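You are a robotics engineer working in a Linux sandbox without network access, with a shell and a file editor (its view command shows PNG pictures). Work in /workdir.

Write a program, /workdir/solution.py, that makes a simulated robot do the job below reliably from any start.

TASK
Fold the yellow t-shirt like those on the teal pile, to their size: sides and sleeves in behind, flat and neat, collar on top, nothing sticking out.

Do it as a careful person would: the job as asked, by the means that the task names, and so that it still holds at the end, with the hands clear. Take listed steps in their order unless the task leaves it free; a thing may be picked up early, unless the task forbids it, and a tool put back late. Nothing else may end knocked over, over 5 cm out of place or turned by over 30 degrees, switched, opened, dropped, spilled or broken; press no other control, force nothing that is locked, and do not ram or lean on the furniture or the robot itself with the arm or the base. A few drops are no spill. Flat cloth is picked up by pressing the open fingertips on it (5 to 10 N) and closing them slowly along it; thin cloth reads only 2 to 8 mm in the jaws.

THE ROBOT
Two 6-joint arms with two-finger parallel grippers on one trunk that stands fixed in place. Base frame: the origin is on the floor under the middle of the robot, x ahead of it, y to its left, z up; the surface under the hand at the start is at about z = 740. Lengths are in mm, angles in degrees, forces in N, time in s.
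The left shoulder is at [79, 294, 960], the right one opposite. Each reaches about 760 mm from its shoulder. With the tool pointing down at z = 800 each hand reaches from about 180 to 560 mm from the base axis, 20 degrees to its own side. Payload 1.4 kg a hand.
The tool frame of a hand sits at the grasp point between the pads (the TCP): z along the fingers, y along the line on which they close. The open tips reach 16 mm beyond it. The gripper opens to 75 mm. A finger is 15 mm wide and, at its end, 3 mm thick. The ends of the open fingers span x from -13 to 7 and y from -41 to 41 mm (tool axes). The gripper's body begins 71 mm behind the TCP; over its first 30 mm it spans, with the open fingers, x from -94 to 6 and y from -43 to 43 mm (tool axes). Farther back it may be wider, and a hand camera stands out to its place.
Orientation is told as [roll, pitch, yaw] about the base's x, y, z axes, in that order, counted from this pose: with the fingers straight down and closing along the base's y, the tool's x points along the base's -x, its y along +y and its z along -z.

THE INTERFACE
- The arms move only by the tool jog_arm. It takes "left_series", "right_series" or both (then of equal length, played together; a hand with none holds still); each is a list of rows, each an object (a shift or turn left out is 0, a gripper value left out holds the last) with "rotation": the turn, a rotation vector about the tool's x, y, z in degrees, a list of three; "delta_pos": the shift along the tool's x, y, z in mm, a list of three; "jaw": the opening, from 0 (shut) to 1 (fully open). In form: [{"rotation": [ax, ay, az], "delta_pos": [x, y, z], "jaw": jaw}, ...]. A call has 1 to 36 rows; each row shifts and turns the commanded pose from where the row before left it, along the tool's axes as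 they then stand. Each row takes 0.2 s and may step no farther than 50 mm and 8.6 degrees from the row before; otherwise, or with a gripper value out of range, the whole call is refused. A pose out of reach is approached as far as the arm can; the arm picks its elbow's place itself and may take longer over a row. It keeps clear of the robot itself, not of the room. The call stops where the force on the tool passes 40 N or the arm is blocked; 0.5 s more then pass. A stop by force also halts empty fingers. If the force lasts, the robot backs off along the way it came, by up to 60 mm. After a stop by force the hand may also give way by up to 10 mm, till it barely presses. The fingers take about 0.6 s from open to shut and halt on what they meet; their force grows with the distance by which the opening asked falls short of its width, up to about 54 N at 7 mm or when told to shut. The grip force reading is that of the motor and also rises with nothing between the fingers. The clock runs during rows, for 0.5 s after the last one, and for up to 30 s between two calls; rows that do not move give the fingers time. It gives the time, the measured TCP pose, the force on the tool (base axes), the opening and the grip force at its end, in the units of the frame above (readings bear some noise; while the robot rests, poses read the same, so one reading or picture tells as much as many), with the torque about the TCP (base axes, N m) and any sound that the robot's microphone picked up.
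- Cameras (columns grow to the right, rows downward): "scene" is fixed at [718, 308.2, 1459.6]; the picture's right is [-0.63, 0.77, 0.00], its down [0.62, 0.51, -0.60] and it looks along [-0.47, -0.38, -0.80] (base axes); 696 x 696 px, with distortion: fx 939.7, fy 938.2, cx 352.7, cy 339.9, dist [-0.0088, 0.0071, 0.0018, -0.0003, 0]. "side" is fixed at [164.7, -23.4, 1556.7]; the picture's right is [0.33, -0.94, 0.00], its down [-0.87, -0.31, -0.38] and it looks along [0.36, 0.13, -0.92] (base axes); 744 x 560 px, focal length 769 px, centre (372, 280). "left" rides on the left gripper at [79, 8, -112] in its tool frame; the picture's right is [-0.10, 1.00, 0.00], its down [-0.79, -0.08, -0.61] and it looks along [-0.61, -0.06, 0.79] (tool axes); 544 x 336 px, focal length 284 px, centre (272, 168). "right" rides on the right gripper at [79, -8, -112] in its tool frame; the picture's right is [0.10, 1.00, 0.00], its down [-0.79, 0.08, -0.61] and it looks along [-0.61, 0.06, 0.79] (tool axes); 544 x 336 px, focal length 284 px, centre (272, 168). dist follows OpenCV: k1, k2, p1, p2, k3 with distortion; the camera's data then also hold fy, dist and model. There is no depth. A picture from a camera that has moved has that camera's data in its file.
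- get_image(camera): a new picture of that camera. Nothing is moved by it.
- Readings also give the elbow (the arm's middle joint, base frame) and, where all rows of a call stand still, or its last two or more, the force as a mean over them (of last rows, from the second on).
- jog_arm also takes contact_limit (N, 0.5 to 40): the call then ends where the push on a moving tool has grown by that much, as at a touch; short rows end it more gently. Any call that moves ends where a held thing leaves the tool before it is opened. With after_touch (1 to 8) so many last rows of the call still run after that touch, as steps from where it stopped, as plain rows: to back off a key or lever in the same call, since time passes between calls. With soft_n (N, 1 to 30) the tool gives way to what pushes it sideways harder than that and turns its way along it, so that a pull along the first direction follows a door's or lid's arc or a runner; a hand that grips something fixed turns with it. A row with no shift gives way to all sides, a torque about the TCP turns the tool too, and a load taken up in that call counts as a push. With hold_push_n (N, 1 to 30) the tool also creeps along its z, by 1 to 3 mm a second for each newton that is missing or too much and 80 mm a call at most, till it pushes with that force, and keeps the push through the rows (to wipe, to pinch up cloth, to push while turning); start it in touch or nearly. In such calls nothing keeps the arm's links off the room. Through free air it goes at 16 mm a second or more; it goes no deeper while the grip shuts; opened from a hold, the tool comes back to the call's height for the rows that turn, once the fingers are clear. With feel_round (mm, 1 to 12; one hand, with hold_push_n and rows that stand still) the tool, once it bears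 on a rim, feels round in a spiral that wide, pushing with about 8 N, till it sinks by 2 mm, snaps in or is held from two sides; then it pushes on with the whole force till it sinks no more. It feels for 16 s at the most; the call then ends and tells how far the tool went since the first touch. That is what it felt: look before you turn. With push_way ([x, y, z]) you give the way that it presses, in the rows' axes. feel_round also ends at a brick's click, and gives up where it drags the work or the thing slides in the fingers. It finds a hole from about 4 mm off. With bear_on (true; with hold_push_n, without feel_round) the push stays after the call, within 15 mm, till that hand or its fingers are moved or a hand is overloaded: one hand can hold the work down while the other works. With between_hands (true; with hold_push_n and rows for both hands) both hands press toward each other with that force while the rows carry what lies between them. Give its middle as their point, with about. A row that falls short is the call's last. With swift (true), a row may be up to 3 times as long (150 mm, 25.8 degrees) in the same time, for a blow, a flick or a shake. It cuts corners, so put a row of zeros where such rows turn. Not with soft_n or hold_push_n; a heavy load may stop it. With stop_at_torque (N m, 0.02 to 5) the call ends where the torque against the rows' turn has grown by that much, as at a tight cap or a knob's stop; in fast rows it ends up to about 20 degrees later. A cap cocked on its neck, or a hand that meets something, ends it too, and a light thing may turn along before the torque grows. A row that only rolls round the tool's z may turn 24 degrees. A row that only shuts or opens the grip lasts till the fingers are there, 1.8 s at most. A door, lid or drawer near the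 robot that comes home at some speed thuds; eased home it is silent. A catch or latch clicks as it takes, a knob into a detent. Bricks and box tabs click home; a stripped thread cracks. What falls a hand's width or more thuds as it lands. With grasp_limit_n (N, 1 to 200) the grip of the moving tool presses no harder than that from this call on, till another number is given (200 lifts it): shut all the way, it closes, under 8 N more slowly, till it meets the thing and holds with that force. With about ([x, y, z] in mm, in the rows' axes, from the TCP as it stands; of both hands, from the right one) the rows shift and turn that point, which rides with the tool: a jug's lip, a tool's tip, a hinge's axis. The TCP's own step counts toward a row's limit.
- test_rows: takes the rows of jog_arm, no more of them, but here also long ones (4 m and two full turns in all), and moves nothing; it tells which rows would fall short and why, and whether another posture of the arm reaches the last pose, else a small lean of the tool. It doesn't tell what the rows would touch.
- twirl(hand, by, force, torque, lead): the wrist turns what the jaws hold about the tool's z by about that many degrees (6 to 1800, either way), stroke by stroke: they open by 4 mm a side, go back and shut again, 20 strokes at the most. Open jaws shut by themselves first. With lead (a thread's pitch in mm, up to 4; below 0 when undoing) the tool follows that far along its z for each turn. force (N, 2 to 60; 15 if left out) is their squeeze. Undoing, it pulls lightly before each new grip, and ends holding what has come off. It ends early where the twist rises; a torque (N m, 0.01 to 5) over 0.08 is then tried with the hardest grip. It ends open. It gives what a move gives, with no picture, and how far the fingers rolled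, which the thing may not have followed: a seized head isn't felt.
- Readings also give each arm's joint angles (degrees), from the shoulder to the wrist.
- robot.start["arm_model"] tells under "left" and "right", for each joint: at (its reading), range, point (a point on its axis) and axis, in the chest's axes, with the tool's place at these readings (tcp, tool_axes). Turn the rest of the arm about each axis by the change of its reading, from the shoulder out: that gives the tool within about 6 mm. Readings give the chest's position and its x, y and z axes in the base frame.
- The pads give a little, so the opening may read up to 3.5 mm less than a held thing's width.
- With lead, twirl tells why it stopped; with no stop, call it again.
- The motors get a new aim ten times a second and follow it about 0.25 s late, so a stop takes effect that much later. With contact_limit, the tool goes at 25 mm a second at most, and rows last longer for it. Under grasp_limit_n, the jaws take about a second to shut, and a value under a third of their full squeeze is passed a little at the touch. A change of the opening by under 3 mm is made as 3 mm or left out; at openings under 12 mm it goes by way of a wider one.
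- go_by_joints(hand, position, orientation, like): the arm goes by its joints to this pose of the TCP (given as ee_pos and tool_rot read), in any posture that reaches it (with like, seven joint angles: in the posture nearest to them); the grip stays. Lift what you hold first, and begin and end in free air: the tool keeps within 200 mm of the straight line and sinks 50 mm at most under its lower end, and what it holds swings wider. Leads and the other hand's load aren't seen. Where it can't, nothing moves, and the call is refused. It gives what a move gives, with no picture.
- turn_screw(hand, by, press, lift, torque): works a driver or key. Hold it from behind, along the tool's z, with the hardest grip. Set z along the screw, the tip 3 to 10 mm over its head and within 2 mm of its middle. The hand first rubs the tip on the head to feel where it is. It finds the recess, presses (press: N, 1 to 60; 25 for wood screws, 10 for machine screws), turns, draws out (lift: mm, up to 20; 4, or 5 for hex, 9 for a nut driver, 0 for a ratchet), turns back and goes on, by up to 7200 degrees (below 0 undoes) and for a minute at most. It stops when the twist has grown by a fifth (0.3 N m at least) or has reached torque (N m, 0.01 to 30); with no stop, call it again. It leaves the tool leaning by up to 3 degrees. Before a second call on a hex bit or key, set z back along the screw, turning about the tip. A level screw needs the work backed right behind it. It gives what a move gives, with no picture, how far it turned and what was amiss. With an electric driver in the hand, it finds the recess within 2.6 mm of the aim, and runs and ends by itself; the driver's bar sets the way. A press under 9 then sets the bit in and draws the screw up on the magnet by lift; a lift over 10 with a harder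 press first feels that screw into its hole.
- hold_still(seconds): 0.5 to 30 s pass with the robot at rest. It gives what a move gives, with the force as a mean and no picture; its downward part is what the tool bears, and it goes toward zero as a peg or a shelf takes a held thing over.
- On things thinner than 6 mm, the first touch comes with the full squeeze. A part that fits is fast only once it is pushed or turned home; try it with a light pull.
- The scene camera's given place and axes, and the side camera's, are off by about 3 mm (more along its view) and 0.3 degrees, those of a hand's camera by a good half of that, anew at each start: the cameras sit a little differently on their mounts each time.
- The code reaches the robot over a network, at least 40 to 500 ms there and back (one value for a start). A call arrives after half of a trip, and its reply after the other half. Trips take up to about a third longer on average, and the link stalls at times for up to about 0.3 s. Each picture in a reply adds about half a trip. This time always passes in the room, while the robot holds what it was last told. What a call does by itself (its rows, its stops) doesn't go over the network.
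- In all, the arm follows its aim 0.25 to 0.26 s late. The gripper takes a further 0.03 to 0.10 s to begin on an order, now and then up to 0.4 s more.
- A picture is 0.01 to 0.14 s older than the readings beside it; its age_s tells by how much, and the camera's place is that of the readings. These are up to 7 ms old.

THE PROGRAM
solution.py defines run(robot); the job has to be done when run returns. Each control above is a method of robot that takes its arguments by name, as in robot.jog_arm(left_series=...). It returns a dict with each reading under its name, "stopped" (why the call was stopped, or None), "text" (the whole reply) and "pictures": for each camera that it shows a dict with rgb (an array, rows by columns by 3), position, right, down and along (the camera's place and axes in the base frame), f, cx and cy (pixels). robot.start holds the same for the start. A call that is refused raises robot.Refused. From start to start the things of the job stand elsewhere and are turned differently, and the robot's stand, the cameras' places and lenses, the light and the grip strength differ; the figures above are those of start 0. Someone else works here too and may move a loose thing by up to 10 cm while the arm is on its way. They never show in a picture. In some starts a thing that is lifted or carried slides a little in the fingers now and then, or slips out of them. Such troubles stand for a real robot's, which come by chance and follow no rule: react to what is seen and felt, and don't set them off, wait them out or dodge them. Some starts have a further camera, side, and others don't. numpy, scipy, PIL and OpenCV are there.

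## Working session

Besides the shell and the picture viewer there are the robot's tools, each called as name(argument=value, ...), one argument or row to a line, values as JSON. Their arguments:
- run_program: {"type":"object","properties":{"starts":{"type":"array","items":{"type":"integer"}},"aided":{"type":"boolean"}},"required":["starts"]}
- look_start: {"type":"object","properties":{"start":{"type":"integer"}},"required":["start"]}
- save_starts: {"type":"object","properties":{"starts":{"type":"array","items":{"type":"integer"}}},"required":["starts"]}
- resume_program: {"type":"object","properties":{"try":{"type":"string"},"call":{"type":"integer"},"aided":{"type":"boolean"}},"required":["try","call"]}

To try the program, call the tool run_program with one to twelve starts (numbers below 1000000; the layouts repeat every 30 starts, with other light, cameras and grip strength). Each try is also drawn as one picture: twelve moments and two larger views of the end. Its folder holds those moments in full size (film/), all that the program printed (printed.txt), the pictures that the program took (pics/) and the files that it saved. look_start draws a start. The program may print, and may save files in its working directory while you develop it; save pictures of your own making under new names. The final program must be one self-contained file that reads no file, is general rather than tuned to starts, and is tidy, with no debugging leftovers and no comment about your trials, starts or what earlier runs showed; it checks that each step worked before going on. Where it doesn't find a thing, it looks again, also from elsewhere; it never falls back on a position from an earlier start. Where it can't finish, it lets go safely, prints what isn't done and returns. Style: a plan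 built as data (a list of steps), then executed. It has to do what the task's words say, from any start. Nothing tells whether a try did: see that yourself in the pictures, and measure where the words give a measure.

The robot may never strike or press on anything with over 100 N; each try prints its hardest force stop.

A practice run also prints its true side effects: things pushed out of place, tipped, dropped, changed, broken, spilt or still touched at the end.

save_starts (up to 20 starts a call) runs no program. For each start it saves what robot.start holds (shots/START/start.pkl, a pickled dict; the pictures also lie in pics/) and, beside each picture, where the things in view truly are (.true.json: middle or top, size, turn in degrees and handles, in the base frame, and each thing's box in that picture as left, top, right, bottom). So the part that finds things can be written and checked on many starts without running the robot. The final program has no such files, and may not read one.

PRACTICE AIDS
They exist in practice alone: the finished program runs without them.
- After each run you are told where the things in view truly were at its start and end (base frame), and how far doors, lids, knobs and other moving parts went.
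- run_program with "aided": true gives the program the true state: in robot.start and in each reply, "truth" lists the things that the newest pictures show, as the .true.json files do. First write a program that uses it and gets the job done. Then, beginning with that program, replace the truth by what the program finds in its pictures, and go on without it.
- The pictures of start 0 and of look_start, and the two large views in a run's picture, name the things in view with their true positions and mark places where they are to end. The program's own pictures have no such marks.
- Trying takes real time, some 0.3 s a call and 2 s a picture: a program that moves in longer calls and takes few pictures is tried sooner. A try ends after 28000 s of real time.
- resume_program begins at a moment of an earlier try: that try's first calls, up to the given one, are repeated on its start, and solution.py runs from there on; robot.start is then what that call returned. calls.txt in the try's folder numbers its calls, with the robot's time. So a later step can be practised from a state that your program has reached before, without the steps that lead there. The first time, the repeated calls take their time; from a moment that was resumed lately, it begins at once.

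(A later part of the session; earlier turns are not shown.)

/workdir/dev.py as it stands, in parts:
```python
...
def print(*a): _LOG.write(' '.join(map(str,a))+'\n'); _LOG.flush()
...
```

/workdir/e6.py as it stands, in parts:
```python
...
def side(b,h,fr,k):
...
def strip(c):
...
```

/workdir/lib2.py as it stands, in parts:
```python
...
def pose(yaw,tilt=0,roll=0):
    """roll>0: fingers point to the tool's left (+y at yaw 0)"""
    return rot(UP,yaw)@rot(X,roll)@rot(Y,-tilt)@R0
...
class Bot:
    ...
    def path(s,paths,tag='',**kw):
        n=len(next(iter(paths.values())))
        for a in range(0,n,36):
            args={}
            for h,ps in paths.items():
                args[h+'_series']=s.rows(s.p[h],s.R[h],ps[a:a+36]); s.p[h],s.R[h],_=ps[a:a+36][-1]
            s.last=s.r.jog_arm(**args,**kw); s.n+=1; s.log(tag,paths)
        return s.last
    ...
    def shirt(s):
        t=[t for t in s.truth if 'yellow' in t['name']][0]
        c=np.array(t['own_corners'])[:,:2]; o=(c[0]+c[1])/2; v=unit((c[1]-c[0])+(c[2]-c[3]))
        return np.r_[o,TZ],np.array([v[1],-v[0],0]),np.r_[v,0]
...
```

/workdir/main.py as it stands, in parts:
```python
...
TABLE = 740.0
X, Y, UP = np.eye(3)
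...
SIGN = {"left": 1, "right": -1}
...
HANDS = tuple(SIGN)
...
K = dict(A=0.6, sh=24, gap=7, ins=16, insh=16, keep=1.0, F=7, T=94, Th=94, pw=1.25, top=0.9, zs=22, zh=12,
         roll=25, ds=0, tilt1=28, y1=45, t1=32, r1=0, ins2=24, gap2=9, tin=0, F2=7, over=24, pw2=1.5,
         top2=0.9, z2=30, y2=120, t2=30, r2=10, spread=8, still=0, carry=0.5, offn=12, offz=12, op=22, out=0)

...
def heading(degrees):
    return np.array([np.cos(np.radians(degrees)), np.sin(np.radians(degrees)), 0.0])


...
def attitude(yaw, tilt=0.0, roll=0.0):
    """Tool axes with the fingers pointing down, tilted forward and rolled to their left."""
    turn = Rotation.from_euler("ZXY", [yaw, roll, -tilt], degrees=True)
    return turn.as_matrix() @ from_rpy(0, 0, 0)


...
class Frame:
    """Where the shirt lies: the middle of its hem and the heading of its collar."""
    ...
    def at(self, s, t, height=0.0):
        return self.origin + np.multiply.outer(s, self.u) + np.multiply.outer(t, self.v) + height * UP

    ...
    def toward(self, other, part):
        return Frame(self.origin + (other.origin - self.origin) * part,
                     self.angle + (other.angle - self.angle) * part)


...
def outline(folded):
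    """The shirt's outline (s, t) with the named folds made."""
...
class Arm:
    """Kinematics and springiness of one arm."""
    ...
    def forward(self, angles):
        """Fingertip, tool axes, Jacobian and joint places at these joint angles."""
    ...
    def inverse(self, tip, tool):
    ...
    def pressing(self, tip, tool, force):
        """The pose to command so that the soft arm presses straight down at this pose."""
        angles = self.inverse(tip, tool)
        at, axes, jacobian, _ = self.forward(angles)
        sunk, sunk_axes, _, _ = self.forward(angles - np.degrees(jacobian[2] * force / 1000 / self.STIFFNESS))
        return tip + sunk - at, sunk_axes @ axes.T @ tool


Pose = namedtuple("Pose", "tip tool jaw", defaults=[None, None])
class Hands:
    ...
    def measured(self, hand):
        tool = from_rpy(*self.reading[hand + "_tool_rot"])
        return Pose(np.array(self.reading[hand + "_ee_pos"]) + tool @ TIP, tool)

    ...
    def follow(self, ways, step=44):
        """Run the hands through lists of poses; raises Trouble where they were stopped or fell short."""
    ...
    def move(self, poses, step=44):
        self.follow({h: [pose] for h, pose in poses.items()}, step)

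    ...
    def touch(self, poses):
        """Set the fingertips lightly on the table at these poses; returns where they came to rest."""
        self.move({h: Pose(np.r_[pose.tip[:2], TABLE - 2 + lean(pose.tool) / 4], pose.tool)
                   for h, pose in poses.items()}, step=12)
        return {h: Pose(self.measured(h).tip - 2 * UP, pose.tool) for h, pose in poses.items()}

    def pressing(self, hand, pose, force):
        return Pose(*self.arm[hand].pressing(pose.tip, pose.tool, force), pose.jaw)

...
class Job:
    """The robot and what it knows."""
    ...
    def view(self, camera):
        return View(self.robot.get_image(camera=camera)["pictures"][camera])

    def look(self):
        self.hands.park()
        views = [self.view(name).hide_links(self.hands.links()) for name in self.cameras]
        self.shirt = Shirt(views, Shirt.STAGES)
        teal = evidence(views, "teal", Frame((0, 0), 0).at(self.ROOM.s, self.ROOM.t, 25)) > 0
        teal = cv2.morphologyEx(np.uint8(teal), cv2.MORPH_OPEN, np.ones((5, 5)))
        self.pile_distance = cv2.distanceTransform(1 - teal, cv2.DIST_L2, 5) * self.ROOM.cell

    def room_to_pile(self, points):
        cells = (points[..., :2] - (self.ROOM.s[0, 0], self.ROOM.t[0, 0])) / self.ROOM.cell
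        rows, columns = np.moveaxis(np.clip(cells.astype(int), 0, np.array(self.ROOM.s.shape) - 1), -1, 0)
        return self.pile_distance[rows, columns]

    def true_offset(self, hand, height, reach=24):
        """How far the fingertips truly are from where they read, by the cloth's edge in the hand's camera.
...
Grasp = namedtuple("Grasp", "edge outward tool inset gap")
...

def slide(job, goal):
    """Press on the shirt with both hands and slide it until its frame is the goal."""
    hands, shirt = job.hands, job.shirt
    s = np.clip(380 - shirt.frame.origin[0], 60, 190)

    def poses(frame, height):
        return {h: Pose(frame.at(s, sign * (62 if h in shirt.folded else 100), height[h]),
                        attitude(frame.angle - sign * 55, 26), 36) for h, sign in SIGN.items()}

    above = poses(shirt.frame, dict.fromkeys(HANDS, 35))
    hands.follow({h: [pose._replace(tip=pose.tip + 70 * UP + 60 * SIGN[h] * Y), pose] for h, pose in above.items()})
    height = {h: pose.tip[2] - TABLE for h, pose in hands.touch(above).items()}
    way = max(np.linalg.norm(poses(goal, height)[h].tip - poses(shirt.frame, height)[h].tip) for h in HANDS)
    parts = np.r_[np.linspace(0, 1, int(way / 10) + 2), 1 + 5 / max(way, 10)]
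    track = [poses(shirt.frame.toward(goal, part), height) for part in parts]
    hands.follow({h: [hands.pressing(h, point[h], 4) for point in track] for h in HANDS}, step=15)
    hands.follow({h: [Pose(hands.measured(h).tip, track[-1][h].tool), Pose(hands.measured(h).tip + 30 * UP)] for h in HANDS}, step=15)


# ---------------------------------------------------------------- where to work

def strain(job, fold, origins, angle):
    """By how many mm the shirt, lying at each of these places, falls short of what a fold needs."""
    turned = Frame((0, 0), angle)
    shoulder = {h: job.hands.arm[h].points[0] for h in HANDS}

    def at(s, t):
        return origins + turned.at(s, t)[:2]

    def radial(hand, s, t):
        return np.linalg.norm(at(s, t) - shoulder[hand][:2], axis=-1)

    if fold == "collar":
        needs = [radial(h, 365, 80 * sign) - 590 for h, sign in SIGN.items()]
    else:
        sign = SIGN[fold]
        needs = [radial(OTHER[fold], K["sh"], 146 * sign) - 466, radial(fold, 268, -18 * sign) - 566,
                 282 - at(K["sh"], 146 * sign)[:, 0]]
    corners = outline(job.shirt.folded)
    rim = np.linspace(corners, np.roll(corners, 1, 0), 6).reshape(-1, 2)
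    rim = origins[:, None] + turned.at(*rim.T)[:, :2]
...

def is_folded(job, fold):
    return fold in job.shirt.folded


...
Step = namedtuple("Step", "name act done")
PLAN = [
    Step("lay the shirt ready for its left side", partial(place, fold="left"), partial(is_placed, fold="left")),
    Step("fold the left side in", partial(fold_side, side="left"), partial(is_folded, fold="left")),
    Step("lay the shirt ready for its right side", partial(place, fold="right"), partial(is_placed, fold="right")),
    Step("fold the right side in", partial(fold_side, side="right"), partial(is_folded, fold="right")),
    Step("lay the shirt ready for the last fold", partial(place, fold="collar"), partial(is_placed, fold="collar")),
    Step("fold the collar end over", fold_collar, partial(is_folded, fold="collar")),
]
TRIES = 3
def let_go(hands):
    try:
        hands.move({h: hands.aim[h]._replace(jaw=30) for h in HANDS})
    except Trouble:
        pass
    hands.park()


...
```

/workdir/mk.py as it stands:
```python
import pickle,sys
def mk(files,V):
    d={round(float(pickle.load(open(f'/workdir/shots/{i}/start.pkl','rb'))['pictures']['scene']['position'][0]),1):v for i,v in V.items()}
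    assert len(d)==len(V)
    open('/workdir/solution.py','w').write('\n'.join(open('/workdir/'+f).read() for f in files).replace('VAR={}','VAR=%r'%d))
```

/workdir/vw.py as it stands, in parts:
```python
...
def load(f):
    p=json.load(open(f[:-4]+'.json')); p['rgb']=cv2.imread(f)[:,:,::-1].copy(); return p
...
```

View /workdir/view/z.png

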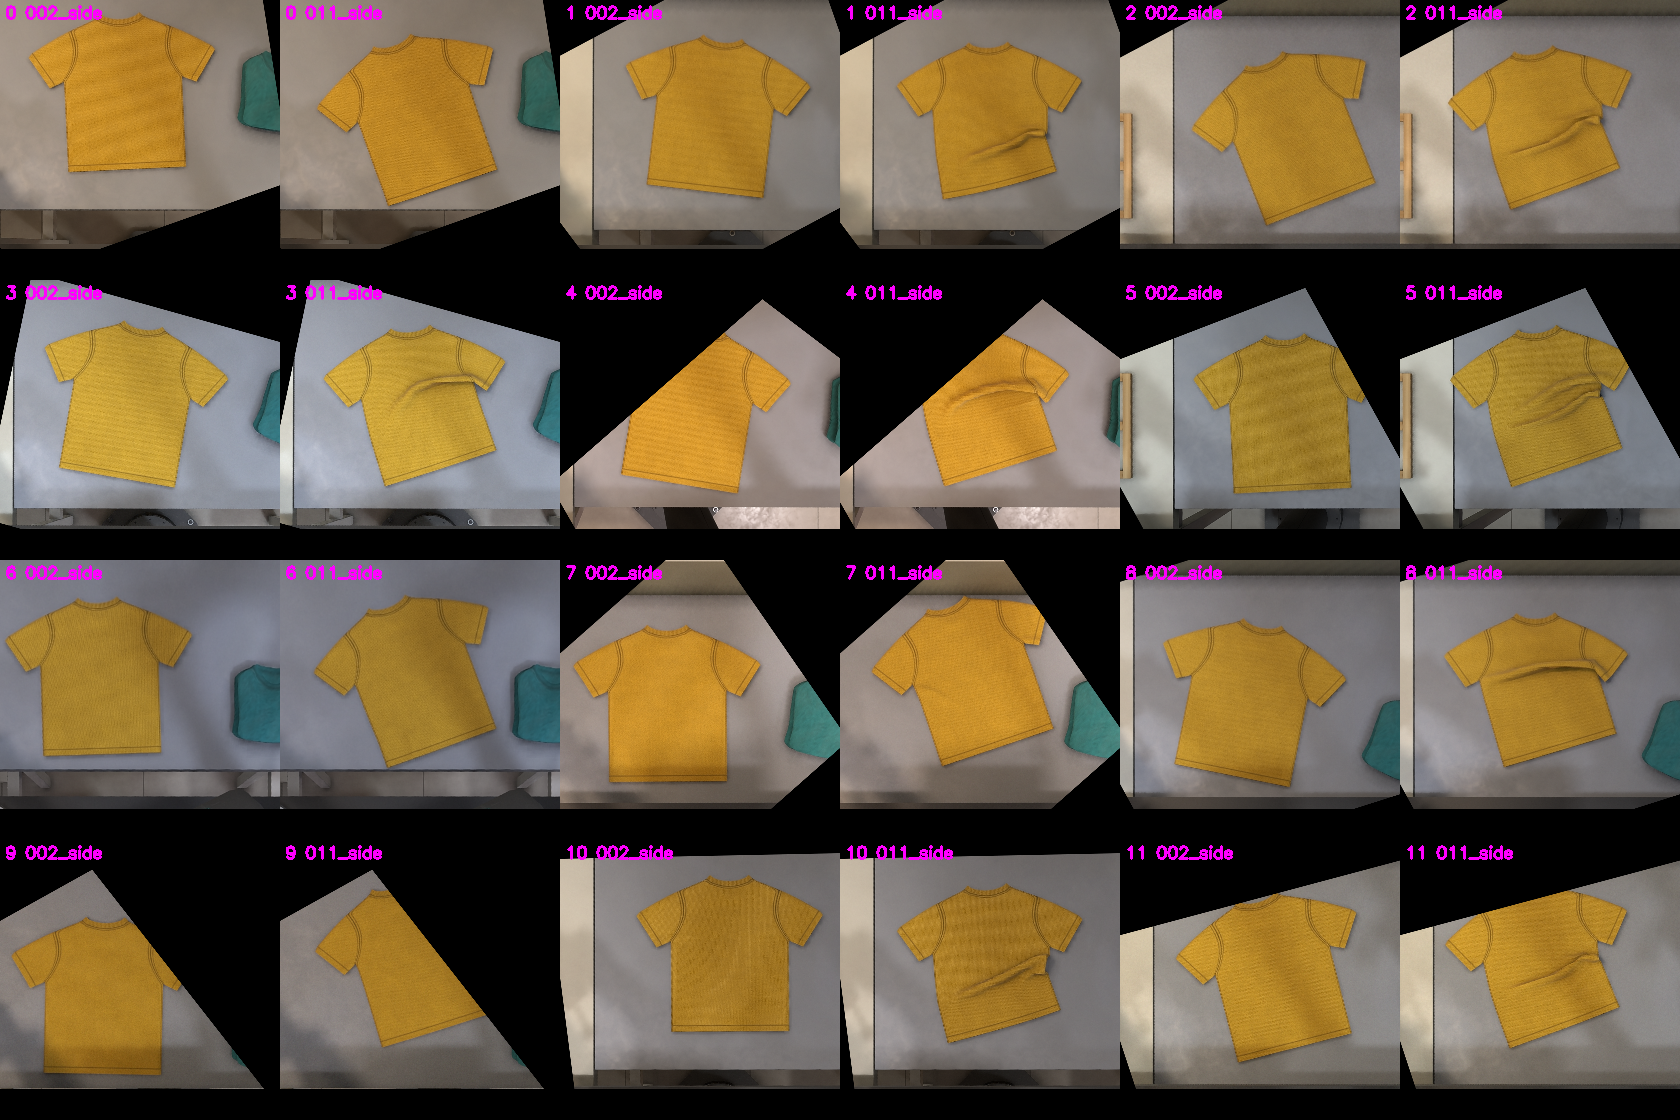

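```bash
cd /workdir && cat > reach.py <<'E'
from main import *
import pickle
st=pickle.load(open('shots/0/start.pkl','rb'))
ch=np.array(st['chest position']); A={h:Arm(st['arm_model'][h],ch) for h in HANDS}
print(A['left'].limits, A['left'].points)
for tilt in (0,10,20,26,32,40,45):
    out=[]
    for z in (742,762):
        for r in range(400,760,4):
            tip=A['left'].points[0]*(1,1,0)+r*heading(-40)+z*UP; R=attitude(-40,tilt)
            q=A['left'].inverse(tip,R); p,Rr,_,_=A['left'].forward(q)
            if np.linalg.norm(p-tip)>1 : break
            if q[2]>45: r45=r
            if q[2]>30: r30=r
        out.append((r45,r30,r))
    print(tilt,out)
E
python3 reach.py; python3 - <<'E'
import pickle,numpy as np
for i in range(0,30,3):
    st=pickle.load(open(f'/workdir/shots/{i}/start.pkl','rb')); print(i,st['chest position'],np.round(st['arm_model']['left']['point'][0]),end=' | ')
E
```

```text
[[-148.  173.]
 [ -88.  118.]
 [   2.  175.]
 [ -88.   88.]
 [   2.  178.]
 [-118.  118.]] [[  60.   299.8  919.2]
 [  79.2  294.1  960.1]
 [ 140.8  275.7 1216.2]
 [ 381.4  203.9 1192.9]
 [ 419.5  192.6 1119. ]
 [ 381.8  203.9 1083.6]]
0 [(468, 484, 496), (468, 480, 492)]
10 [(516, 528, 540), (512, 528, 536)]
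20 [(560, 576, 584), (560, 572, 584)]
26 [(588, 600, 612), (584, 600, 612)]
32 [(612, 628, 640), (612, 624, 636)]
40 [(648, 660, 672), (644, 660, 672)]
45 [(664, 680, 688), (664, 680, 688)]
0 [0.0, -0.2, 960.1] [ 60. 300. -41.] | 3 [-0.0, 0.0, 960.0] [ 60. 300. -41.] | 6 [-0.0, 0.0, 960.2] [ 60. 300. -41.] | 9 [0.0, 0.1, 960.1] [ 60. 300. -41.] | 12 [0.1, -0.0, 959.9] [ 60. 300. -41.] | 15 [-0.1, -0.0, 960.0] [ 60. 300. -41.] | 18 [-0.0, 0.0, 960.0] [ 60. 300. -41.] | 21 [0.1, -0.1, 960.0] [ 60. 300. -41.] | 24 [-0.1, 0.1, 959.8] [ 60. 300. -41.] | 27 [0.1, -0.1, 959.9] [ 60. 300. -41.] | 
```

```bash
cd /workdir && python3 - <<'E'
import re
s=open('main.py').read()
a=s.index('def slide(job, goal):'); b=s.index('def is_folded(job, fold):')
new='''def slide(job, goal):
    """Press on the shirt with both hands and slide it until its frame is the goal.

    Cloth that is pushed buckles, so each hand presses toward the end that leads on its side.
    """
    hands, frame = job.hands, job.shirt.frame
    spots = {}
    for h, sign in SIGN.items():
        t = sign * (62 if h in job.shirt.folded else 105)
        way = goal.at(205, t) - frame.at(205, t)
        spots[h] = min(205 + 100 * way @ frame.u / max(np.linalg.norm(way), 10), 560 - frame.origin[0]), t

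    def poses(part, height):
        now = frame.toward(goal, part)
        return {h: Pose(now.at(*spots[h], height[h]), attitude(now.angle - sign * 45, 28), 36) for h, sign in SIGN.items()}

    above = poses(0, dict.fromkeys(HANDS, 45))
    hands.follow({h: [pose._replace(tip=pose.tip + 70 * UP + 60 * SIGN[h] * Y), pose] for h, pose in above.items()})
    height = {h: pose.tip[2] - TABLE for h, pose in hands.touch(above).items()}
    way = max(np.linalg.norm(goal.at(*spot) - frame.at(*spot)) for spot in spots.values())
    track = [poses(part, height) for part in np.r_[np.linspace(0, 1, int(way / 10) + 2), 1 + 5 / max(way, 10)]]
    hands.follow({h: [hands.pressing(h, point[h], 4) for point in track] for h in HANDS}, step=15)
    hands.follow({h: [Pose(hands.measured(h).tip, track[-1][h].tool), Pose(hands.measured(h).tip + 30 * UP)] for h in HANDS}, step=15)


# ---------------------------------------------------------------- where to work

def work_place(job, fold):
    """Where the shirt has to lie for a fold: straight ahead of the robot, as far as the pile allows."""
    corners = outline(job.shirt.folded)
    rim = np.linspace(corners, np.roll(corners, 1, 0), 12).reshape(-1, 2)
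    places = [Frame((K["H"], y - K["y0"] * SIGN.get(fold, 0)), 0) for y in sorted(range(-150, 151, 5), key=abs)]
    return max(places, key=lambda place: min(job.room_to_pile(place.at(*rim.T)).min(), 36))


def is_placed(job, fold):
    frame, goal = job.shirt.frame, work_place(job, fold)
    x, y, _ = frame.origin - goal.origin
    y *= SIGN.get(fold, 0.5 * np.sign(y))
    return fold in job.shirt.folded or (-8 - 20 * (fold == "collar") < x < 14 and -25 < y < 12 and abs(frame.angle) < 4)


def place(job, fold):
    slide(job, work_place(job, fold))


'''
s=s[:a]+new+s[b:]
s=s.replace('op=22, out=0)','op=22, out=0, H=260, y0=5)')
s=s.replace('''    Step("lay the shirt ready for its left side", partial(place, fold="left"), partial(is_placed, fold="left")),
    Step("fold the left side in", partial(fold_side, side="left"), partial(is_folded, fold="left")),
    Step("lay the shirt ready for its right side", partial(place, fold="right"), partial(is_placed, fold="right")),
    Step("fold the right side in", partial(fold_side, side="right"), partial(is_folded, fold="right")),
''','''    Step("lay the shirt ready for its right side", partial(place, fold="right"), partial(is_placed, fold="right")),
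    Step("fold the right side in", partial(fold_side, side="right"), partial(is_folded, fold="right")),
    Step("lay the shirt ready for its left side", partial(place, fold="left"), partial(is_placed, fold="left")),
    Step("fold the left side in", partial(fold_side, side="left"), partial(is_folded, fold="left")),
''')
open('main.py','w').write(s)
E
cat > e7.py <<'E'
def trial(job,s,cfg):
    hands,frame=job.hands,job.shirt.frame
    G={h:Grasp(frame.at(s,SIGN[h]*150),SIGN[h]*frame.v,attitude(frame.angle,0,SIGN[h]*c['roll']),c['ins'],c['gap']) for h,c in cfg.items()}
    op={h:g.inset+g.gap for h,g in G.items()}
    wanted={h:g.edge+g.outward*(g.gap-g.inset)/2 for h,g in G.items()}
    hands.follow({h:[Pose(wanted[h]+50*UP,g.tool,op[h]),Pose(wanted[h]+17*UP,g.tool,op[h])] for h,g in G.items()})
    off={h:job.true_offset(h,hands.measured(h).tip[2]-TABLE-4) for h in G}
    aims={h:Pose(hands.aim[h].tip+(wanted[h]-off[h]-hands.measured(h).tip)*(1,1,0),g.tool) for h,g in G.items()}
    hands.move(aims); rest=hands.touch(aims)
    hands.move({h:hands.pressing(h,rest[h],cfg[h]['F']) for h in G},step=20)
    off={h:job.true_offset(h,1) for h in G}
    miss={h:(hands.measured(h).tip+off[h]-wanted[h])@G[h].outward for h in G}
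    n=int(max(op.values())//4); ways={}
    for h,g in G.items():
        ws=np.r_[np.linspace(op[h],0,n+1)[1:],0]
        ways[h]=[hands.pressing(h,Pose(rest[h].tip-g.outward*cfg[h]['keep']*(op[h]-max(w,5))/2,g.tool,w),cfg[h]['F']) for w in ws]
    hands.follow(ways)
    w0={h:(hands.reading[h+'_gripper_width'],hands.reading[h+'_grip_force']) for h in G}
    shut={h:Pose(hands.measured(h).tip,g.tool) for h,g in G.items()}
    try: hands.follow({h:[shut[h],Pose(shut[h].tip+20*UP-8*G[h].outward)] for h in G},step=15)
    except Trouble as e: print('T',e)
    for h in G:
        job.view(h)
        print('RES',h,s,cfg[h],'miss %.1f'%miss[h],'off %.0f'%(off[h]@G[h].outward),'w',w0[h],hands.reading[h+'_gripper_width'])
    hands.move({h:Pose(shut[h].tip+6*UP+4*G[h].outward) for h in G},step=15)
    hands.follow({h:[hands.aim[h]._replace(jaw=30),Pose(hands.aim[h].tip+40*UP)] for h in G})
def _run(robot):
    job=Job(robot); job.look()
    for _ in range(2):
        if is_placed(job,'right'): break
        place(job,'right'); job.look()
    for s,c in zip((22,80,135,190),K['cfg']):
        try: trial(job,s,dict(zip(HANDS,c)))
        except Trouble as e: print('TROUBLE',e); let_go(job.hands)
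    job.look()
E
python3 - <<'E'
import sys; sys.path.insert(0,'/workdir')
from mk import mk
import itertools,random
random.seed(1)
C=[dict(ins=i,gap=g,roll=r,F=7,keep=k) for i in (15,21,27,34) for g,k in ((8,1),(8,0),(-4,0),(-4,1)) for r in (-4,0,4)]
C=[c if c['ins']+c['gap']>=17 else dict(c,ins=44) for c in C]*2
random.shuffle(C)
st=[1,2,3,4,5,8,9,10,11,16,17,24]
mk(['main.py','dev.py','e7.py'],{s:dict(cfg=[C[8*i+2*j:8*i+2*j+2] for j in range(4)]) for i,s in enumerate(st)})
E
python3 -c "import ast;ast.parse(open('/workdir/solution.py').read())"
```

```text
(no output)
```

run_program(
  starts=[1,2,3,4,5,8,9,10,11,16,17,24],
  aided=true,
)

```text
start 1: the program ran to its end; ended at 101 s after 69 calls; force stops 0; side effects: none; picture: runs/015_start1/film.png
truly, at the start (base frame, mm): yellow t-shirt middle [504.0, -11.0, 742.0], its own corners (two of the hem, then the upper outer ends) [[283.0, -137.0, 742.0], [317.0, 162.0, 742.0], [630.0, 207.0, 743.0], [578.0, -251.0, 743.0]], the middle of its top edge [683.0, -31.0, 742.0], 100% lying open; folded teal t-shirt middle [386.0, -440.0, 770.0], turned -95.0 degrees; folded teal t-shirt middle [392.0, -436.0, 750.0], turned -97.0 degrees; glazed lid middle [414.0, 495.0, 758.0], turned 0.0 degrees
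truly, at the end (base frame, mm): yellow t-shirt middle [461.0, 5.0, 743.0], its own corners (two of the hem, then the upper outer ends) [[267.0, -142.0, 742.0], [268.0, 157.0, 746.0], [561.0, 231.0, 741.0], [545.0, -223.0, 742.0]], the middle of its top edge [639.0, 1.0, 742.0], 100% lying open; folded teal t-shirt middle [386.0, -440.0, 770.0], turned -95.0 degrees; folded teal t-shirt middle [392.0, -436.0, 750.0], turned -97.0 degrees; glazed lid middle [414.0, 495.0, 758.0], turned 0.0 degrees

start 2: the program ran to its end; ended at 116 s after 76 calls; force stops 0; side effects: none; picture: runs/015_start2/film.png
truly, at the start (base frame, mm): yellow t-shirt middle [457.0, -52.0, 742.0], its own corners (two of the hem, then the upper outer ends) [[321.0, -267.0, 742.0], [212.0, 14.0, 742.0], [468.0, 199.0, 743.0], [635.0, -230.0, 743.0]], the middle of its top edge [625.0, 13.0, 742.0], 100% lying open; folded teal t-shirt middle [322.0, -465.0, 770.0], turned -76.0 degrees; folded teal t-shirt middle [326.0, -455.0, 750.0], turned -78.0 degrees
truly, at the end (base frame, mm): yellow t-shirt middle [451.0, 7.0, 743.0], its own corners (two of the hem, then the upper outer ends) [[264.0, -148.0, 742.0], [258.0, 147.0, 746.0], [529.0, 236.0, 741.0], [557.0, -218.0, 742.0]], the middle of its top edge [627.0, 14.0, 742.0], 100% lying open; folded teal t-shirt middle [322.0, -465.0, 770.0], turned -76.0 degrees; folded teal t-shirt middle [326.0, -455.0, 750.0], turned -78.0 degrees; glazed lid middle [364.0, 445.0, 758.0], turned 0.0 degrees; short divider middle [364.0, 625.0, 770.0], turned 0.0 degrees; divider rack middle [364.0, 625.0, 753.0], turned -90.0 degrees; short divider middle [364.0, 657.0, 770.0], turned 0.0 degrees

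start 3: the program ran to its end; ended at 86 s after 69 calls; force stops 0; side effects: none; picture: runs/015_start3/film.png
truly, at the start (base frame, mm): yellow t-shirt middle [483.0, 50.0, 742.0], its own corners (two of the hem, then the upper outer ends) [[256.0, -64.0, 742.0], [306.0, 233.0, 742.0], [621.0, 260.0, 743.0], [544.0, -194.0, 743.0]], the middle of its top edge [660.0, 20.0, 742.0], 100% lying open; folded teal t-shirt middle [452.0, -371.0, 770.0], turned -110.0 degrees; folded teal t-shirt middle [455.0, -369.0, 750.0], turned -112.0 degrees
truly, at the end (base frame, mm): yellow t-shirt middle [459.0, 13.0, 742.0], its own corners (two of the hem, then the upper outer ends) [[259.0, -129.0, 742.0], [270.0, 167.0, 743.0], [559.0, 240.0, 742.0], [553.0, -219.0, 742.0]], the middle of its top edge [635.0, 10.0, 742.0], 100% lying open; folded teal t-shirt middle [452.0, -371.0, 770.0], turned -110.0 degrees; folded teal t-shirt middle [455.0, -369.0, 750.0], turned -112.0 degrees

start 4: the program ran to its end; ended at 67 s after 69 calls; force stops 0; side effects: none; picture: runs/015_start4/film.png
truly, at the start (base frame, mm): yellow t-shirt middle [465.0, 48.0, 742.0], its own corners (two of the hem, then the upper outer ends) [[239.0, -68.0, 742.0], [286.0, 229.0, 742.0], [601.0, 260.0, 743.0], [528.0, -195.0, 743.0]], the middle of its top edge [643.0, 20.0, 742.0], 100% lying open; folded teal t-shirt middle [443.0, -389.0, 770.0], turned -97.0 degrees; folded teal t-shirt middle [448.0, -384.0, 750.0], turned -99.0 degrees; glazed lid middle [414.0, 545.0, 758.0], turned 0.0 degrees
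truly, at the end (base frame, mm): yellow t-shirt middle [447.0, 10.0, 743.0], its own corners (two of the hem, then the upper outer ends) [[254.0, -133.0, 744.0], [267.0, 149.0, 742.0], [534.0, 231.0, 741.0], [525.0, -215.0, 741.0]], the middle of its top edge [624.0, 6.0, 742.0], 97% lying open; glazed lid middle [414.0, 545.0, 758.0], turned 0.0 degrees; folded teal t-shirt middle [443.0, -389.0, 770.0], turned -97.0 degrees; folded teal t-shirt middle [448.0, -384.0, 750.0], turned -99.0 degrees; short divider middle [414.0, 725.0, 770.0], turned 0.0 degrees; divider rack middle [414.0, 725.0, 753.0], turned -90.0 degrees; short divider middle [414.0, 757.0, 770.0], turned 0.0 degrees

start 5: the program ran to its end; ended at 87 s after 73 calls; force stops 0; side effects: none; picture: runs/015_start5/film.png
truly, at the start (base frame, mm): yellow t-shirt middle [453.0, -45.0, 742.0], its own corners (two of the hem, then the upper outer ends) [[255.0, -205.0, 742.0], [241.0, 96.0, 742.0], [543.0, 190.0, 743.0], [565.0, -270.0, 743.0]], the middle of its top edge [633.0, -36.0, 742.0], 100% lying open; folded teal t-shirt middle [414.0, -486.0, 770.0], turned -65.0 degrees; folded teal t-shirt middle [416.0, -476.0, 750.0], turned -68.0 degrees
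truly, at the end (base frame, mm): yellow t-shirt middle [454.0, -7.0, 743.0], its own corners (two of the hem, then the upper outer ends) [[264.0, -156.0, 742.0], [260.0, 137.0, 745.0], [539.0, 222.0, 742.0], [548.0, -232.0, 741.0]], the middle of its top edge [629.0, -3.0, 742.0], 98% lying open; folded teal t-shirt middle [414.0, -486.0, 770.0], turned -65.0 degrees; folded teal t-shirt middle [416.0, -476.0, 750.0], turned -68.0 degrees; glazed lid middle [414.0, 445.0, 758.0], turned 0.0 degrees

start 8: the program ran to its end; ended at 101 s after 69 calls; force stops 0; side effects: none; picture: runs/015_start8/film.png
truly, at the start (base frame, mm): yellow t-shirt middle [436.0, 58.0, 742.0], its own corners (two of the hem, then the upper outer ends) [[205.0, -49.0, 742.0], [264.0, 246.0, 742.0], [580.0, 264.0, 743.0], [490.0, -188.0, 743.0]], the middle of its top edge [612.0, 23.0, 742.0], 100% lying open; folded teal t-shirt middle [315.0, -343.0, 770.0], turned -113.0 degrees; folded teal t-shirt middle [318.0, -341.0, 750.0], turned -115.0 degrees
truly, at the end (base frame, mm): yellow t-shirt middle [448.0, 10.0, 743.0], its own corners (two of the hem, then the upper outer ends) [[261.0, -136.0, 743.0], [262.0, 156.0, 742.0], [535.0, 235.0, 741.0], [526.0, -211.0, 741.0]], the middle of its top edge [623.0, 9.0, 742.0], 96% lying open; folded teal t-shirt middle [315.0, -343.0, 770.0], turned -113.0 degrees; glazed lid middle [364.0, 545.0, 758.0], turned 0.0 degrees; folded teal t-shirt middle [318.0, -341.0, 750.0], turned -115.0 degrees

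start 9: the program ran to its end; ended at 106 s after 66 calls; force stops 0; side effects: none; picture: runs/015_start9/film.png
truly, at the start (base frame, mm): yellow t-shirt middle [395.0, 121.0, 742.0], its own corners (two of the hem, then the upper outer ends) [[187.0, -26.0, 742.0], [192.0, 275.0, 742.0], [500.0, 350.0, 743.0], [492.0, -111.0, 743.0]], the middle of its top edge [575.0, 118.0, 742.0], 100% lying open; folded teal t-shirt middle [312.0, -290.0, 770.0], turned -84.0 degrees; folded teal t-shirt middle [318.0, -282.0, 750.0], turned -87.0 degrees; glazed lid middle [364.0, 645.0, 758.0], turned 0.0 degrees
truly, at the end (base frame, mm): yellow t-shirt middle [450.0, 9.0, 743.0], its own corners (two of the hem, then the upper outer ends) [[264.0, -141.0, 742.0], [256.0, 155.0, 744.0], [523.0, 230.0, 741.0], [545.0, -217.0, 742.0]], the middle of its top edge [626.0, 12.0, 742.0], 100% lying open; folded teal t-shirt middle [312.0, -290.0, 770.0], turned -84.0 degrees; glazed lid middle [364.0, 645.0, 758.0], turned 0.0 degrees; folded teal t-shirt middle [318.0, -282.0, 750.0], turned -87.0 degrees
solution.py:378: RuntimeWarning: overflow encountered in multiply
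  self.pile_distance = cv2.distanceTransform(1 - teal, cv2.DIST_L2, 5) * self.ROOM.cell

start 10: the program ran to its end; ended at 81 s after 69 calls; force stops 0; side effects: none; picture: runs/015_start10/film.png
truly, at the start (base frame, mm): yellow t-shirt middle [504.0, -48.0, 742.0], its own corners (two of the hem, then the upper outer ends) [[300.0, -200.0, 742.0], [298.0, 102.0, 742.0], [604.0, 183.0, 743.0], [606.0, -278.0, 743.0]], the middle of its top edge [684.0, -47.0, 742.0], 100% lying open; folded teal t-shirt middle [452.0, -461.0, 770.0], turned -88.0 degrees; folded teal t-shirt middle [458.0, -456.0, 750.0], turned -91.0 degrees
truly, at the end (base frame, mm): yellow t-shirt middle [458.0, 3.0, 742.0], its own corners (two of the hem, then the upper outer ends) [[264.0, -145.0, 742.0], [263.0, 150.0, 745.0], [556.0, 231.0, 742.0], [554.0, -228.0, 742.0]], the middle of its top edge [635.0, 2.0, 742.0], 100% lying open; glazed lid middle [414.0, 495.0, 758.0], turned 0.0 degrees; folded teal t-shirt middle [452.0, -461.0, 770.0], turned -88.0 degrees; folded teal t-shirt middle [458.0, -456.0, 750.0], turned -91.0 degrees; short divider middle [414.0, 675.0, 770.0], turned 0.0 degrees; divider rack middle [414.0, 675.0, 753.0], turned -90.0 degrees; short divider middle [414.0, 707.0, 770.0], turned 0.0 degrees

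start 11: the program ran to its end; ended at 106 s after 69 calls; force stops 0; side effects: none; picture: runs/015_start11/film.png
truly, at the start (base frame, mm): yellow t-shirt middle [452.0, -12.0, 742.0], its own corners (two of the hem, then the upper outer ends) [[291.0, -209.0, 742.0], [216.0, 83.0, 742.0], [492.0, 236.0, 743.0], [607.0, -210.0, 743.0]], the middle of its top edge [626.0, 33.0, 742.0], 100% lying open; folded teal t-shirt middle [364.0, -448.0, 770.0], turned -86.0 degrees; folded teal t-shirt middle [370.0, -442.0, 750.0], turned -89.0 degrees; glazed lid middle [364.0, 495.0, 758.0], turned 0.0 degrees
truly, at the end (base frame, mm): yellow t-shirt middle [446.0, 5.0, 743.0], its own corners (two of the hem, then the upper outer ends) [[260.0, -150.0, 742.0], [246.0, 138.0, 749.0], [515.0, 236.0, 741.0], [560.0, -217.0, 743.0]], the middle of its top edge [622.0, 19.0, 742.0], 100% lying open; folded teal t-shirt middle [364.0, -448.0, 770.0], turned -86.0 degrees; glazed lid middle [364.0, 495.0, 758.0], turned 0.0 degrees; folded teal t-shirt middle [370.0, -442.0, 750.0], turned -89.0 degrees; short divider middle [364.0, 675.0, 770.0], turned 0.0 degrees; divider rack middle [364.0, 675.0, 753.0], turned -90.0 degrees; short divider middle [364.0, 707.0, 770.0], turned 0.0 degrees

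start 16: the program ran to its end; ended at 83 s after 69 calls; force stops 0; side effects: none; picture: runs/015_start16/film.png
truly, at the start (base frame, mm): yellow t-shirt middle [525.0, 110.0, 742.0], its own corners (two of the hem, then the upper outer ends) [[329.0, -52.0, 742.0], [311.0, 249.0, 742.0], [612.0, 346.0, 743.0], [639.0, -113.0, 743.0]], the middle of its top edge [705.0, 121.0, 742.0], 100% lying open; folded teal t-shirt middle [537.0, -263.0, 770.0], turned -93.0 degrees; folded teal t-shirt middle [542.0, -258.0, 750.0], turned -95.0 degrees
truly, at the end (base frame, mm): yellow t-shirt middle [449.0, 90.0, 743.0], its own corners (two of the hem, then the upper outer ends) [[265.0, -57.0, 742.0], [259.0, 230.0, 752.0], [529.0, 320.0, 742.0], [543.0, -132.0, 741.0]], the middle of its top edge [624.0, 96.0, 742.0], 98% lying open; glazed lid middle [464.0, 645.0, 758.0], turned 0.0 degrees; folded teal t-shirt middle [537.0, -263.0, 770.0], turned -93.0 degrees; folded teal t-shirt middle [542.0, -258.0, 750.0], turned -95.0 degrees; short divider middle [464.0, 825.0, 770.0], turned 0.0 degrees; divider rack middle [464.0, 825.0, 753.0], turned -90.0 degrees

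start 17: the program ran to its end; ended at 87 s after 69 calls; force stops 0; side effects: none; picture: runs/015_start17/film.png
truly, at the start (base frame, mm): yellow t-shirt middle [505.0, 2.0, 742.0], its own corners (two of the hem, then the upper outer ends) [[335.0, -188.0, 742.0], [273.0, 107.0, 742.0], [556.0, 248.0, 743.0], [651.0, -202.0, 743.0]], the middle of its top edge [681.0, 39.0, 742.0], 100% lying open; folded teal t-shirt middle [395.0, -397.0, 770.0], turned -92.0 degrees; folded teal t-shirt middle [401.0, -393.0, 750.0], turned -95.0 degrees
truly, at the end (base frame, mm): yellow t-shirt middle [453.0, 7.0, 742.0], its own corners (two of the hem, then the upper outer ends) [[258.0, -137.0, 742.0], [258.0, 154.0, 743.0], [546.0, 236.0, 742.0], [549.0, -222.0, 741.0]], the middle of its top edge [630.0, 7.0, 742.0], 100% lying open; folded teal t-shirt middle [395.0, -397.0, 770.0], turned -92.0 degrees; glazed lid middle [414.0, 495.0, 758.0], turned 0.0 degrees; folded teal t-shirt middle [401.0, -393.0, 750.0], turned -95.0 degrees; short divider middle [414.0, 675.0, 770.0], turned 0.0 degrees; divider rack middle [414.0, 675.0, 753.0], turned -90.0 degrees; short divider middle [414.0, 707.0, 770.0], turned 0.0 degrees

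start 24: the program ran to its end; ended at 112 s after 66 calls; force stops 0; side effects: none; picture: runs/015_start24/film.png
truly, at the start (base frame, mm): yellow t-shirt middle [421.0, 31.0, 742.0], its own corners (two of the hem, then the upper outer ends) [[186.0, -68.0, 742.0], [256.0, 225.0, 742.0], [572.0, 231.0, 743.0], [466.0, -216.0, 743.0]], the middle of its top edge [596.0, -11.0, 742.0], 100% lying open; folded teal t-shirt middle [399.0, -373.0, 770.0], turned -111.0 degrees; folded teal t-shirt middle [402.0, -370.0, 750.0], turned -113.0 degrees
truly, at the end (base frame, mm): yellow t-shirt middle [444.0, 7.0, 743.0], its own corners (two of the hem, then the upper outer ends) [[253.0, -130.0, 746.0], [257.0, 155.0, 749.0], [523.0, 231.0, 741.0], [540.0, -220.0, 741.0]], the middle of its top edge [620.0, 10.0, 742.0], 98% lying open; glazed lid middle [364.0, 545.0, 758.0], turned 0.0 degrees; folded teal t-shirt middle [399.0, -373.0, 770.0], turned -111.0 degrees; folded teal t-shirt middle [402.0, -370.0, 750.0], turned -113.0 degrees
```

```bash
cd /workdir && python3 - <<'E'
import glob,re,collections
R=[]
for f in glob.glob('runs/015*/log.txt'):
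    for l in open(f):
        if l.startswith('RES'):
            c=eval(re.search(r'\{.*\}',l)[0]); m=re.search(r'miss (\S+) off (\S+) w \((\S+), (\S+)\) (\S+)',l)
            R.append((c['gap'],c['keep'],c['ins'],c['roll'],l.split()[2],float(m[1]),float(m[2]),float(m[3]),float(m[5])))
        elif 'TROUBLE' in l or '!!' in l or l.startswith('T '): print(f[5:16],l.strip()[:150])
D=collections.defaultdict(list)
for r in sorted(R): D[r[:3]].append('r%+d s%s m%+.0f:%.1f%s'%(r[3],r[4],r[5],r[8],'' if r[8]>1 else ' XX'))
for k,v in D.items(): print(k,' | '.join(v))
E
grep -h "LOOK\|SLID" runs/015*/log.txt | cut -c1-70; python3 ms.py 015 -s side -i 1 -1 -w 260 -c 6 -b 170 750 -280 360
```

```text
015_start5/ !! stopped in row 6 (left hand): the held thing left the tool; the commanded pose is now the measured one
015_start5/ TROUBLE stopped in row 6 (left hand): the held thing left the tool; the commanded pose is now the measured one
015_start2/ !! stopped in row 4 (right hand): the held thing left the tool; the commanded pose is now the measured one
015_start2/ T stopped in row 4 (right hand): the held thing left the tool; the commanded pose is now the measured one
015_start9/ !! stopped in row 9 (left hand): the held thing left the tool; the commanded pose is now the measured one
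015_start9/ TROUBLE stopped in row 9 (left hand): the held thing left the tool; the commanded pose is now the measured one
015_start24 !! stopped in row 8 (left hand): the held thing left the tool; the commanded pose is now the measured one
015_start24 TROUBLE stopped in row 8 (left hand): the held thing left the tool; the commanded pose is now the measured one
(-4, 0, 21) r-4 s190 m+8:1.9 | r-4 s80 m+1:0.0 XX | r+0 s190 m+0:0.0 XX | r+4 s22 m+0:0.0 XX | r+4 s80 m-1:0.0 XX
(-4, 0, 27) r-4 s22 m-0:3.6 | r-4 s22 m+0:0.0 XX | r+0 s190 m-0:1.9 | r+0 s80 m-0:0.0 XX
(-4, 0, 34) r-4 s135 m+1:2.3 | r+0 s190 m+2:3.1 | r+0 s80 m+2:3.4 | r+4 s135 m-1:2.9 | r+4 s190 m+1:3.4
(-4, 0, 44) r-4 s135 m+1:4.4 | r-4 s22 m-2:2.8 | r+0 s22 m-2:5.1 | r+0 s22 m+1:3.2 | r+4 s80 m+2:3.6
(-4, 1, 21) r-4 s135 m+1:0.0 XX | r-4 s22 m-1:0.0 XX | r+0 s22 m-1:0.0 XX | r+0 s22 m+1:0.0 XX | r+4 s22 m-1:0.0 XX | r+4 s22 m-0:0.0 XX
(-4, 1, 27) r-4 s135 m+2:1.2 | r-4 s135 m+4:1.6 | r+0 s135 m+5:1.8 | r+0 s22 m-1:2.2 | r+4 s190 m+1:0.0 XX | r+4 s80 m+1:0.0 XX
(-4, 1, 34) r-4 s135 m+2:4.0 | r-4 s80 m+3:3.6 | r+0 s190 m+4:2.5 | r+0 s80 m+3:2.9 | r+4 s135 m+11:0.0 XX | r+4 s80 m-2:0.0 XX
(-4, 1, 44) r-4 s190 m+2:3.2 | r-4 s22 m+1:4.0 | r+0 s190 m+0:3.2 | r+0 s80 m+2:3.2 | r+4 s135 m+1:3.2 | r+4 s22 m+1:2.7
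(8, 0, 15) r-4 s80 m-1:0.0 XX | r-4 s80 m+2:0.0 XX | r+0 s135 m+3:0.0 XX | r+0 s22 m-1:0.4 XX | r+4 s135 m+4:0.0 XX | r+4 s22 m-1:0.0 XX
(8, 0, 21) r-4 s80 m+2:2.5 | r-4 s80 m+2:2.5 | r+0 s190 m-2:0.0 XX | r+0 s190 m+1:0.0 XX | r+4 s190 m-1:0.0 XX | r+4 s190 m+1:0.0 XX
(8, 0, 27) r-4 s80 m+3:1.8 | r-4 s80 m+4:2.2 | r+0 s190 m+3:2.2 | r+0 s190 m+4:0.0 XX | r+4 s190 m-2:2.5 | r+4 s80 m-0:2.2
(8, 0, 34) r-4 s135 m+1:2.3 | r+0 s135 m-0:3.4 | r+0 s22 m-2:4.3 | r+4 s135 m-3:2.9 | r+4 s190 m+7:2.4
(8, 1, 15) r-4 s190 m+3:0.7 XX | r-4 s190 m+4:1.8 | r+0 s135 m+3:0.0 XX | r+0 s22 m-2:0.0 XX | r+4 s190 m-2:0.0 XX | r+4 s80 m+2:0.0 XX
(8, 1, 21) r-4 s135 m+2:0.0 XX | r-4 s22 m+1:2.1 | r+0 s22 m-0:0.0 XX | r+0 s80 m+2:1.8 | r+4 s22 m-0:0.0 XX | r+4 s80 m+2:0.0 XX
(8, 1, 27) r-4 s190 m-4:4.3 | r-4 s190 m+3:2.3 | r+0 s190 m+2:2.2 | r+0 s80 m-2:2.4 | r+4 s135 m+0:2.8 | r+4 s190 m+1:0.0 XX
(8, 1, 34) r-4 s135 m-1:2.3 | r-4 s22 m+1:3.1 | r+0 s22 m-1:3.4 | r+0 s22 m+1:2.7 | r+4 s135 m+1:3.2 | r+4 s80 m-1:3.7
[3] LOOK () [297.0, 15.0] -6.7 seen 1.00 like 0.984 L [148, 149, 190, 
SLID to [260.0, 5.0] 0.0
[10] LOOK () [267.0, 4.0] 0.3 seen 1.00 like 0.983 L [149, 149, 191, 2
[69] LOOK () [252.0, 12.0] -1.3 seen 1.00 like 0.931 L [146, 144, 186,
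[3] LOOK () [297.0, -51.0] 0.3 seen 1.00 like 0.988 L [150, 150, 190, 
SLID to [260.0, 5.0] 0.0
[10] LOOK () [262.0, 1.0] 0.3 seen 1.00 like 0.981 L [148, 149, 189, 2
[69] LOOK () [252.0, 2.0] -0.3 seen 1.00 like 0.948 L [145, 146, 190, 
[3] LOOK () [255.0, -62.0] 14.3 seen 1.00 like 0.987 L [149, 148, 189,
SLID to [260.0, 5.0] 0.0
[10] LOOK () [259.0, 1.0] 1.0 seen 0.99 like 0.982 L [147, 147, 188, 2
[69] LOOK () [242.0, -11.0] 4.3 seen 1.00 like 0.936 L [149, 148, 187,
[3] LOOK () [320.0, 101.0] 3.3 seen 1.00 like 0.988 L [150, 150, 190, 
SLID to [260.0, 105.0] 0.0
[10] LOOK () [259.0, 103.0] 1.0 seen 1.00 like 0.987 L [149, 149, 190,
[69] LOOK () [240.0, 86.0] 2.0 seen 1.00 like 0.911 L [125, 140, 186, 
[3] LOOK () [303.0, -40.0] 12.0 seen 1.00 like 0.984 L [149, 149, 189,
SLID to [260.0, 5.0] 0.0
[10] LOOK () [260.0, 3.0] 0.7 seen 1.00 like 0.979 L [147, 147, 189, 2
[69] LOOK () [246.0, 6.0] 0.3 seen 1.00 like 0.944 L [146, 148, 189, 2
[3] LOOK () [266.0, -128.0] 21.3 seen 1.00 like 0.984 L [150, 149, 190
SLID to [260.0, 5.0] 0.0
[10] LOOK () [257.0, -15.0] 3.0 seen 1.00 like 0.960 L [144, 145, 187,
SLID to [260.0, 5.0] 0.0
[17] LOOK () [259.0, -8.0] 1.7 seen 1.00 like 0.955 L [145, 147, 187, 
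[76] LOOK () [243.0, -7.0] 2.7 seen 1.00 like 0.926 L [138, 143, 186, 
[3] LOOK () [220.0, 80.0] -13.7 seen 1.00 like 0.987 L [149, 149, 190,
SLID to [260.0, 5.0] 0.0
[10] LOOK () [256.0, 14.0] -1.0 seen 0.97 like 0.990 L [149, 149, 188,
[66] LOOK () [238.0, 11.0] -0.3 seen 0.99 like 0.912 L [145, 143, 185,
[3] LOOK () [281.0, 85.0] -9.7 seen 1.00 like 0.981 L [148, 148, 189, 
SLID to [260.0, 5.0] 0.0
[10] LOOK () [262.0, 14.0] -0.7 seen 1.00 like 0.973 L [148, 146, 187,
[69] LOOK () [253.0, 17.0] -1.0 seen 1.00 like 0.944 L [149, 144, 189,
[3] LOOK () [264.0, 77.0] -8.7 seen 0.94 like 0.971 L [151, 150, 201, 
SLID to [260.0, 5.0] 0.0
[10] LOOK () [260.0, 16.0] -2.3 seen 0.96 like 0.977 L [151, 148, 201,
[69] LOOK () [242.0, 10.0] -0.7 seen 0.98 like 0.911 L [133, 141, 190,
[3] LOOK () [247.0, -55.0] 2.7 seen 1.00 like 0.987 L [148, 148, 191, 
SLID to [260.0, 5.0] 0.0
[10] LOOK () [260.0, -10.0] 1.3 seen 1.00 like 0.976 L [147, 148, 191,
SLID to [260.0, 5.0] 0.0
[17] LOOK () [261.0, -8.0] 1.3 seen 1.00 like 0.972 L [147, 148, 191, 
[73] LOOK () [244.0, -12.0] 1.3 seen 1.00 like 0.914 L [146, 144, 187,
[3] LOOK () [237.0, 99.0] -11.3 seen 1.00 like 0.986 L [148, 149, 190,
SLID to [260.0, 5.0] 0.0
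[10] LOOK () [258.0, 25.0] -2.7 seen 1.00 like 0.974 L [150, 148, 187,
[69] LOOK () [240.0, 10.0] 0.0 seen 1.00 like 0.887 L [116, 142, 184, 
[3] LOOK () [188.0, 122.0] -1.0 seen 0.96 like 0.987 L [149, 149, 191,
SLID to [260.0, 5.0] 0.0
[10] LOOK () [259.0, 15.0] -1.7 seen 0.79 like 0.990 L [151, 149, 190,
[66] LOOK () [251.0, -2.0] 1.7 seen 0.79 like 0.946 L [154, 152, 188, 
```

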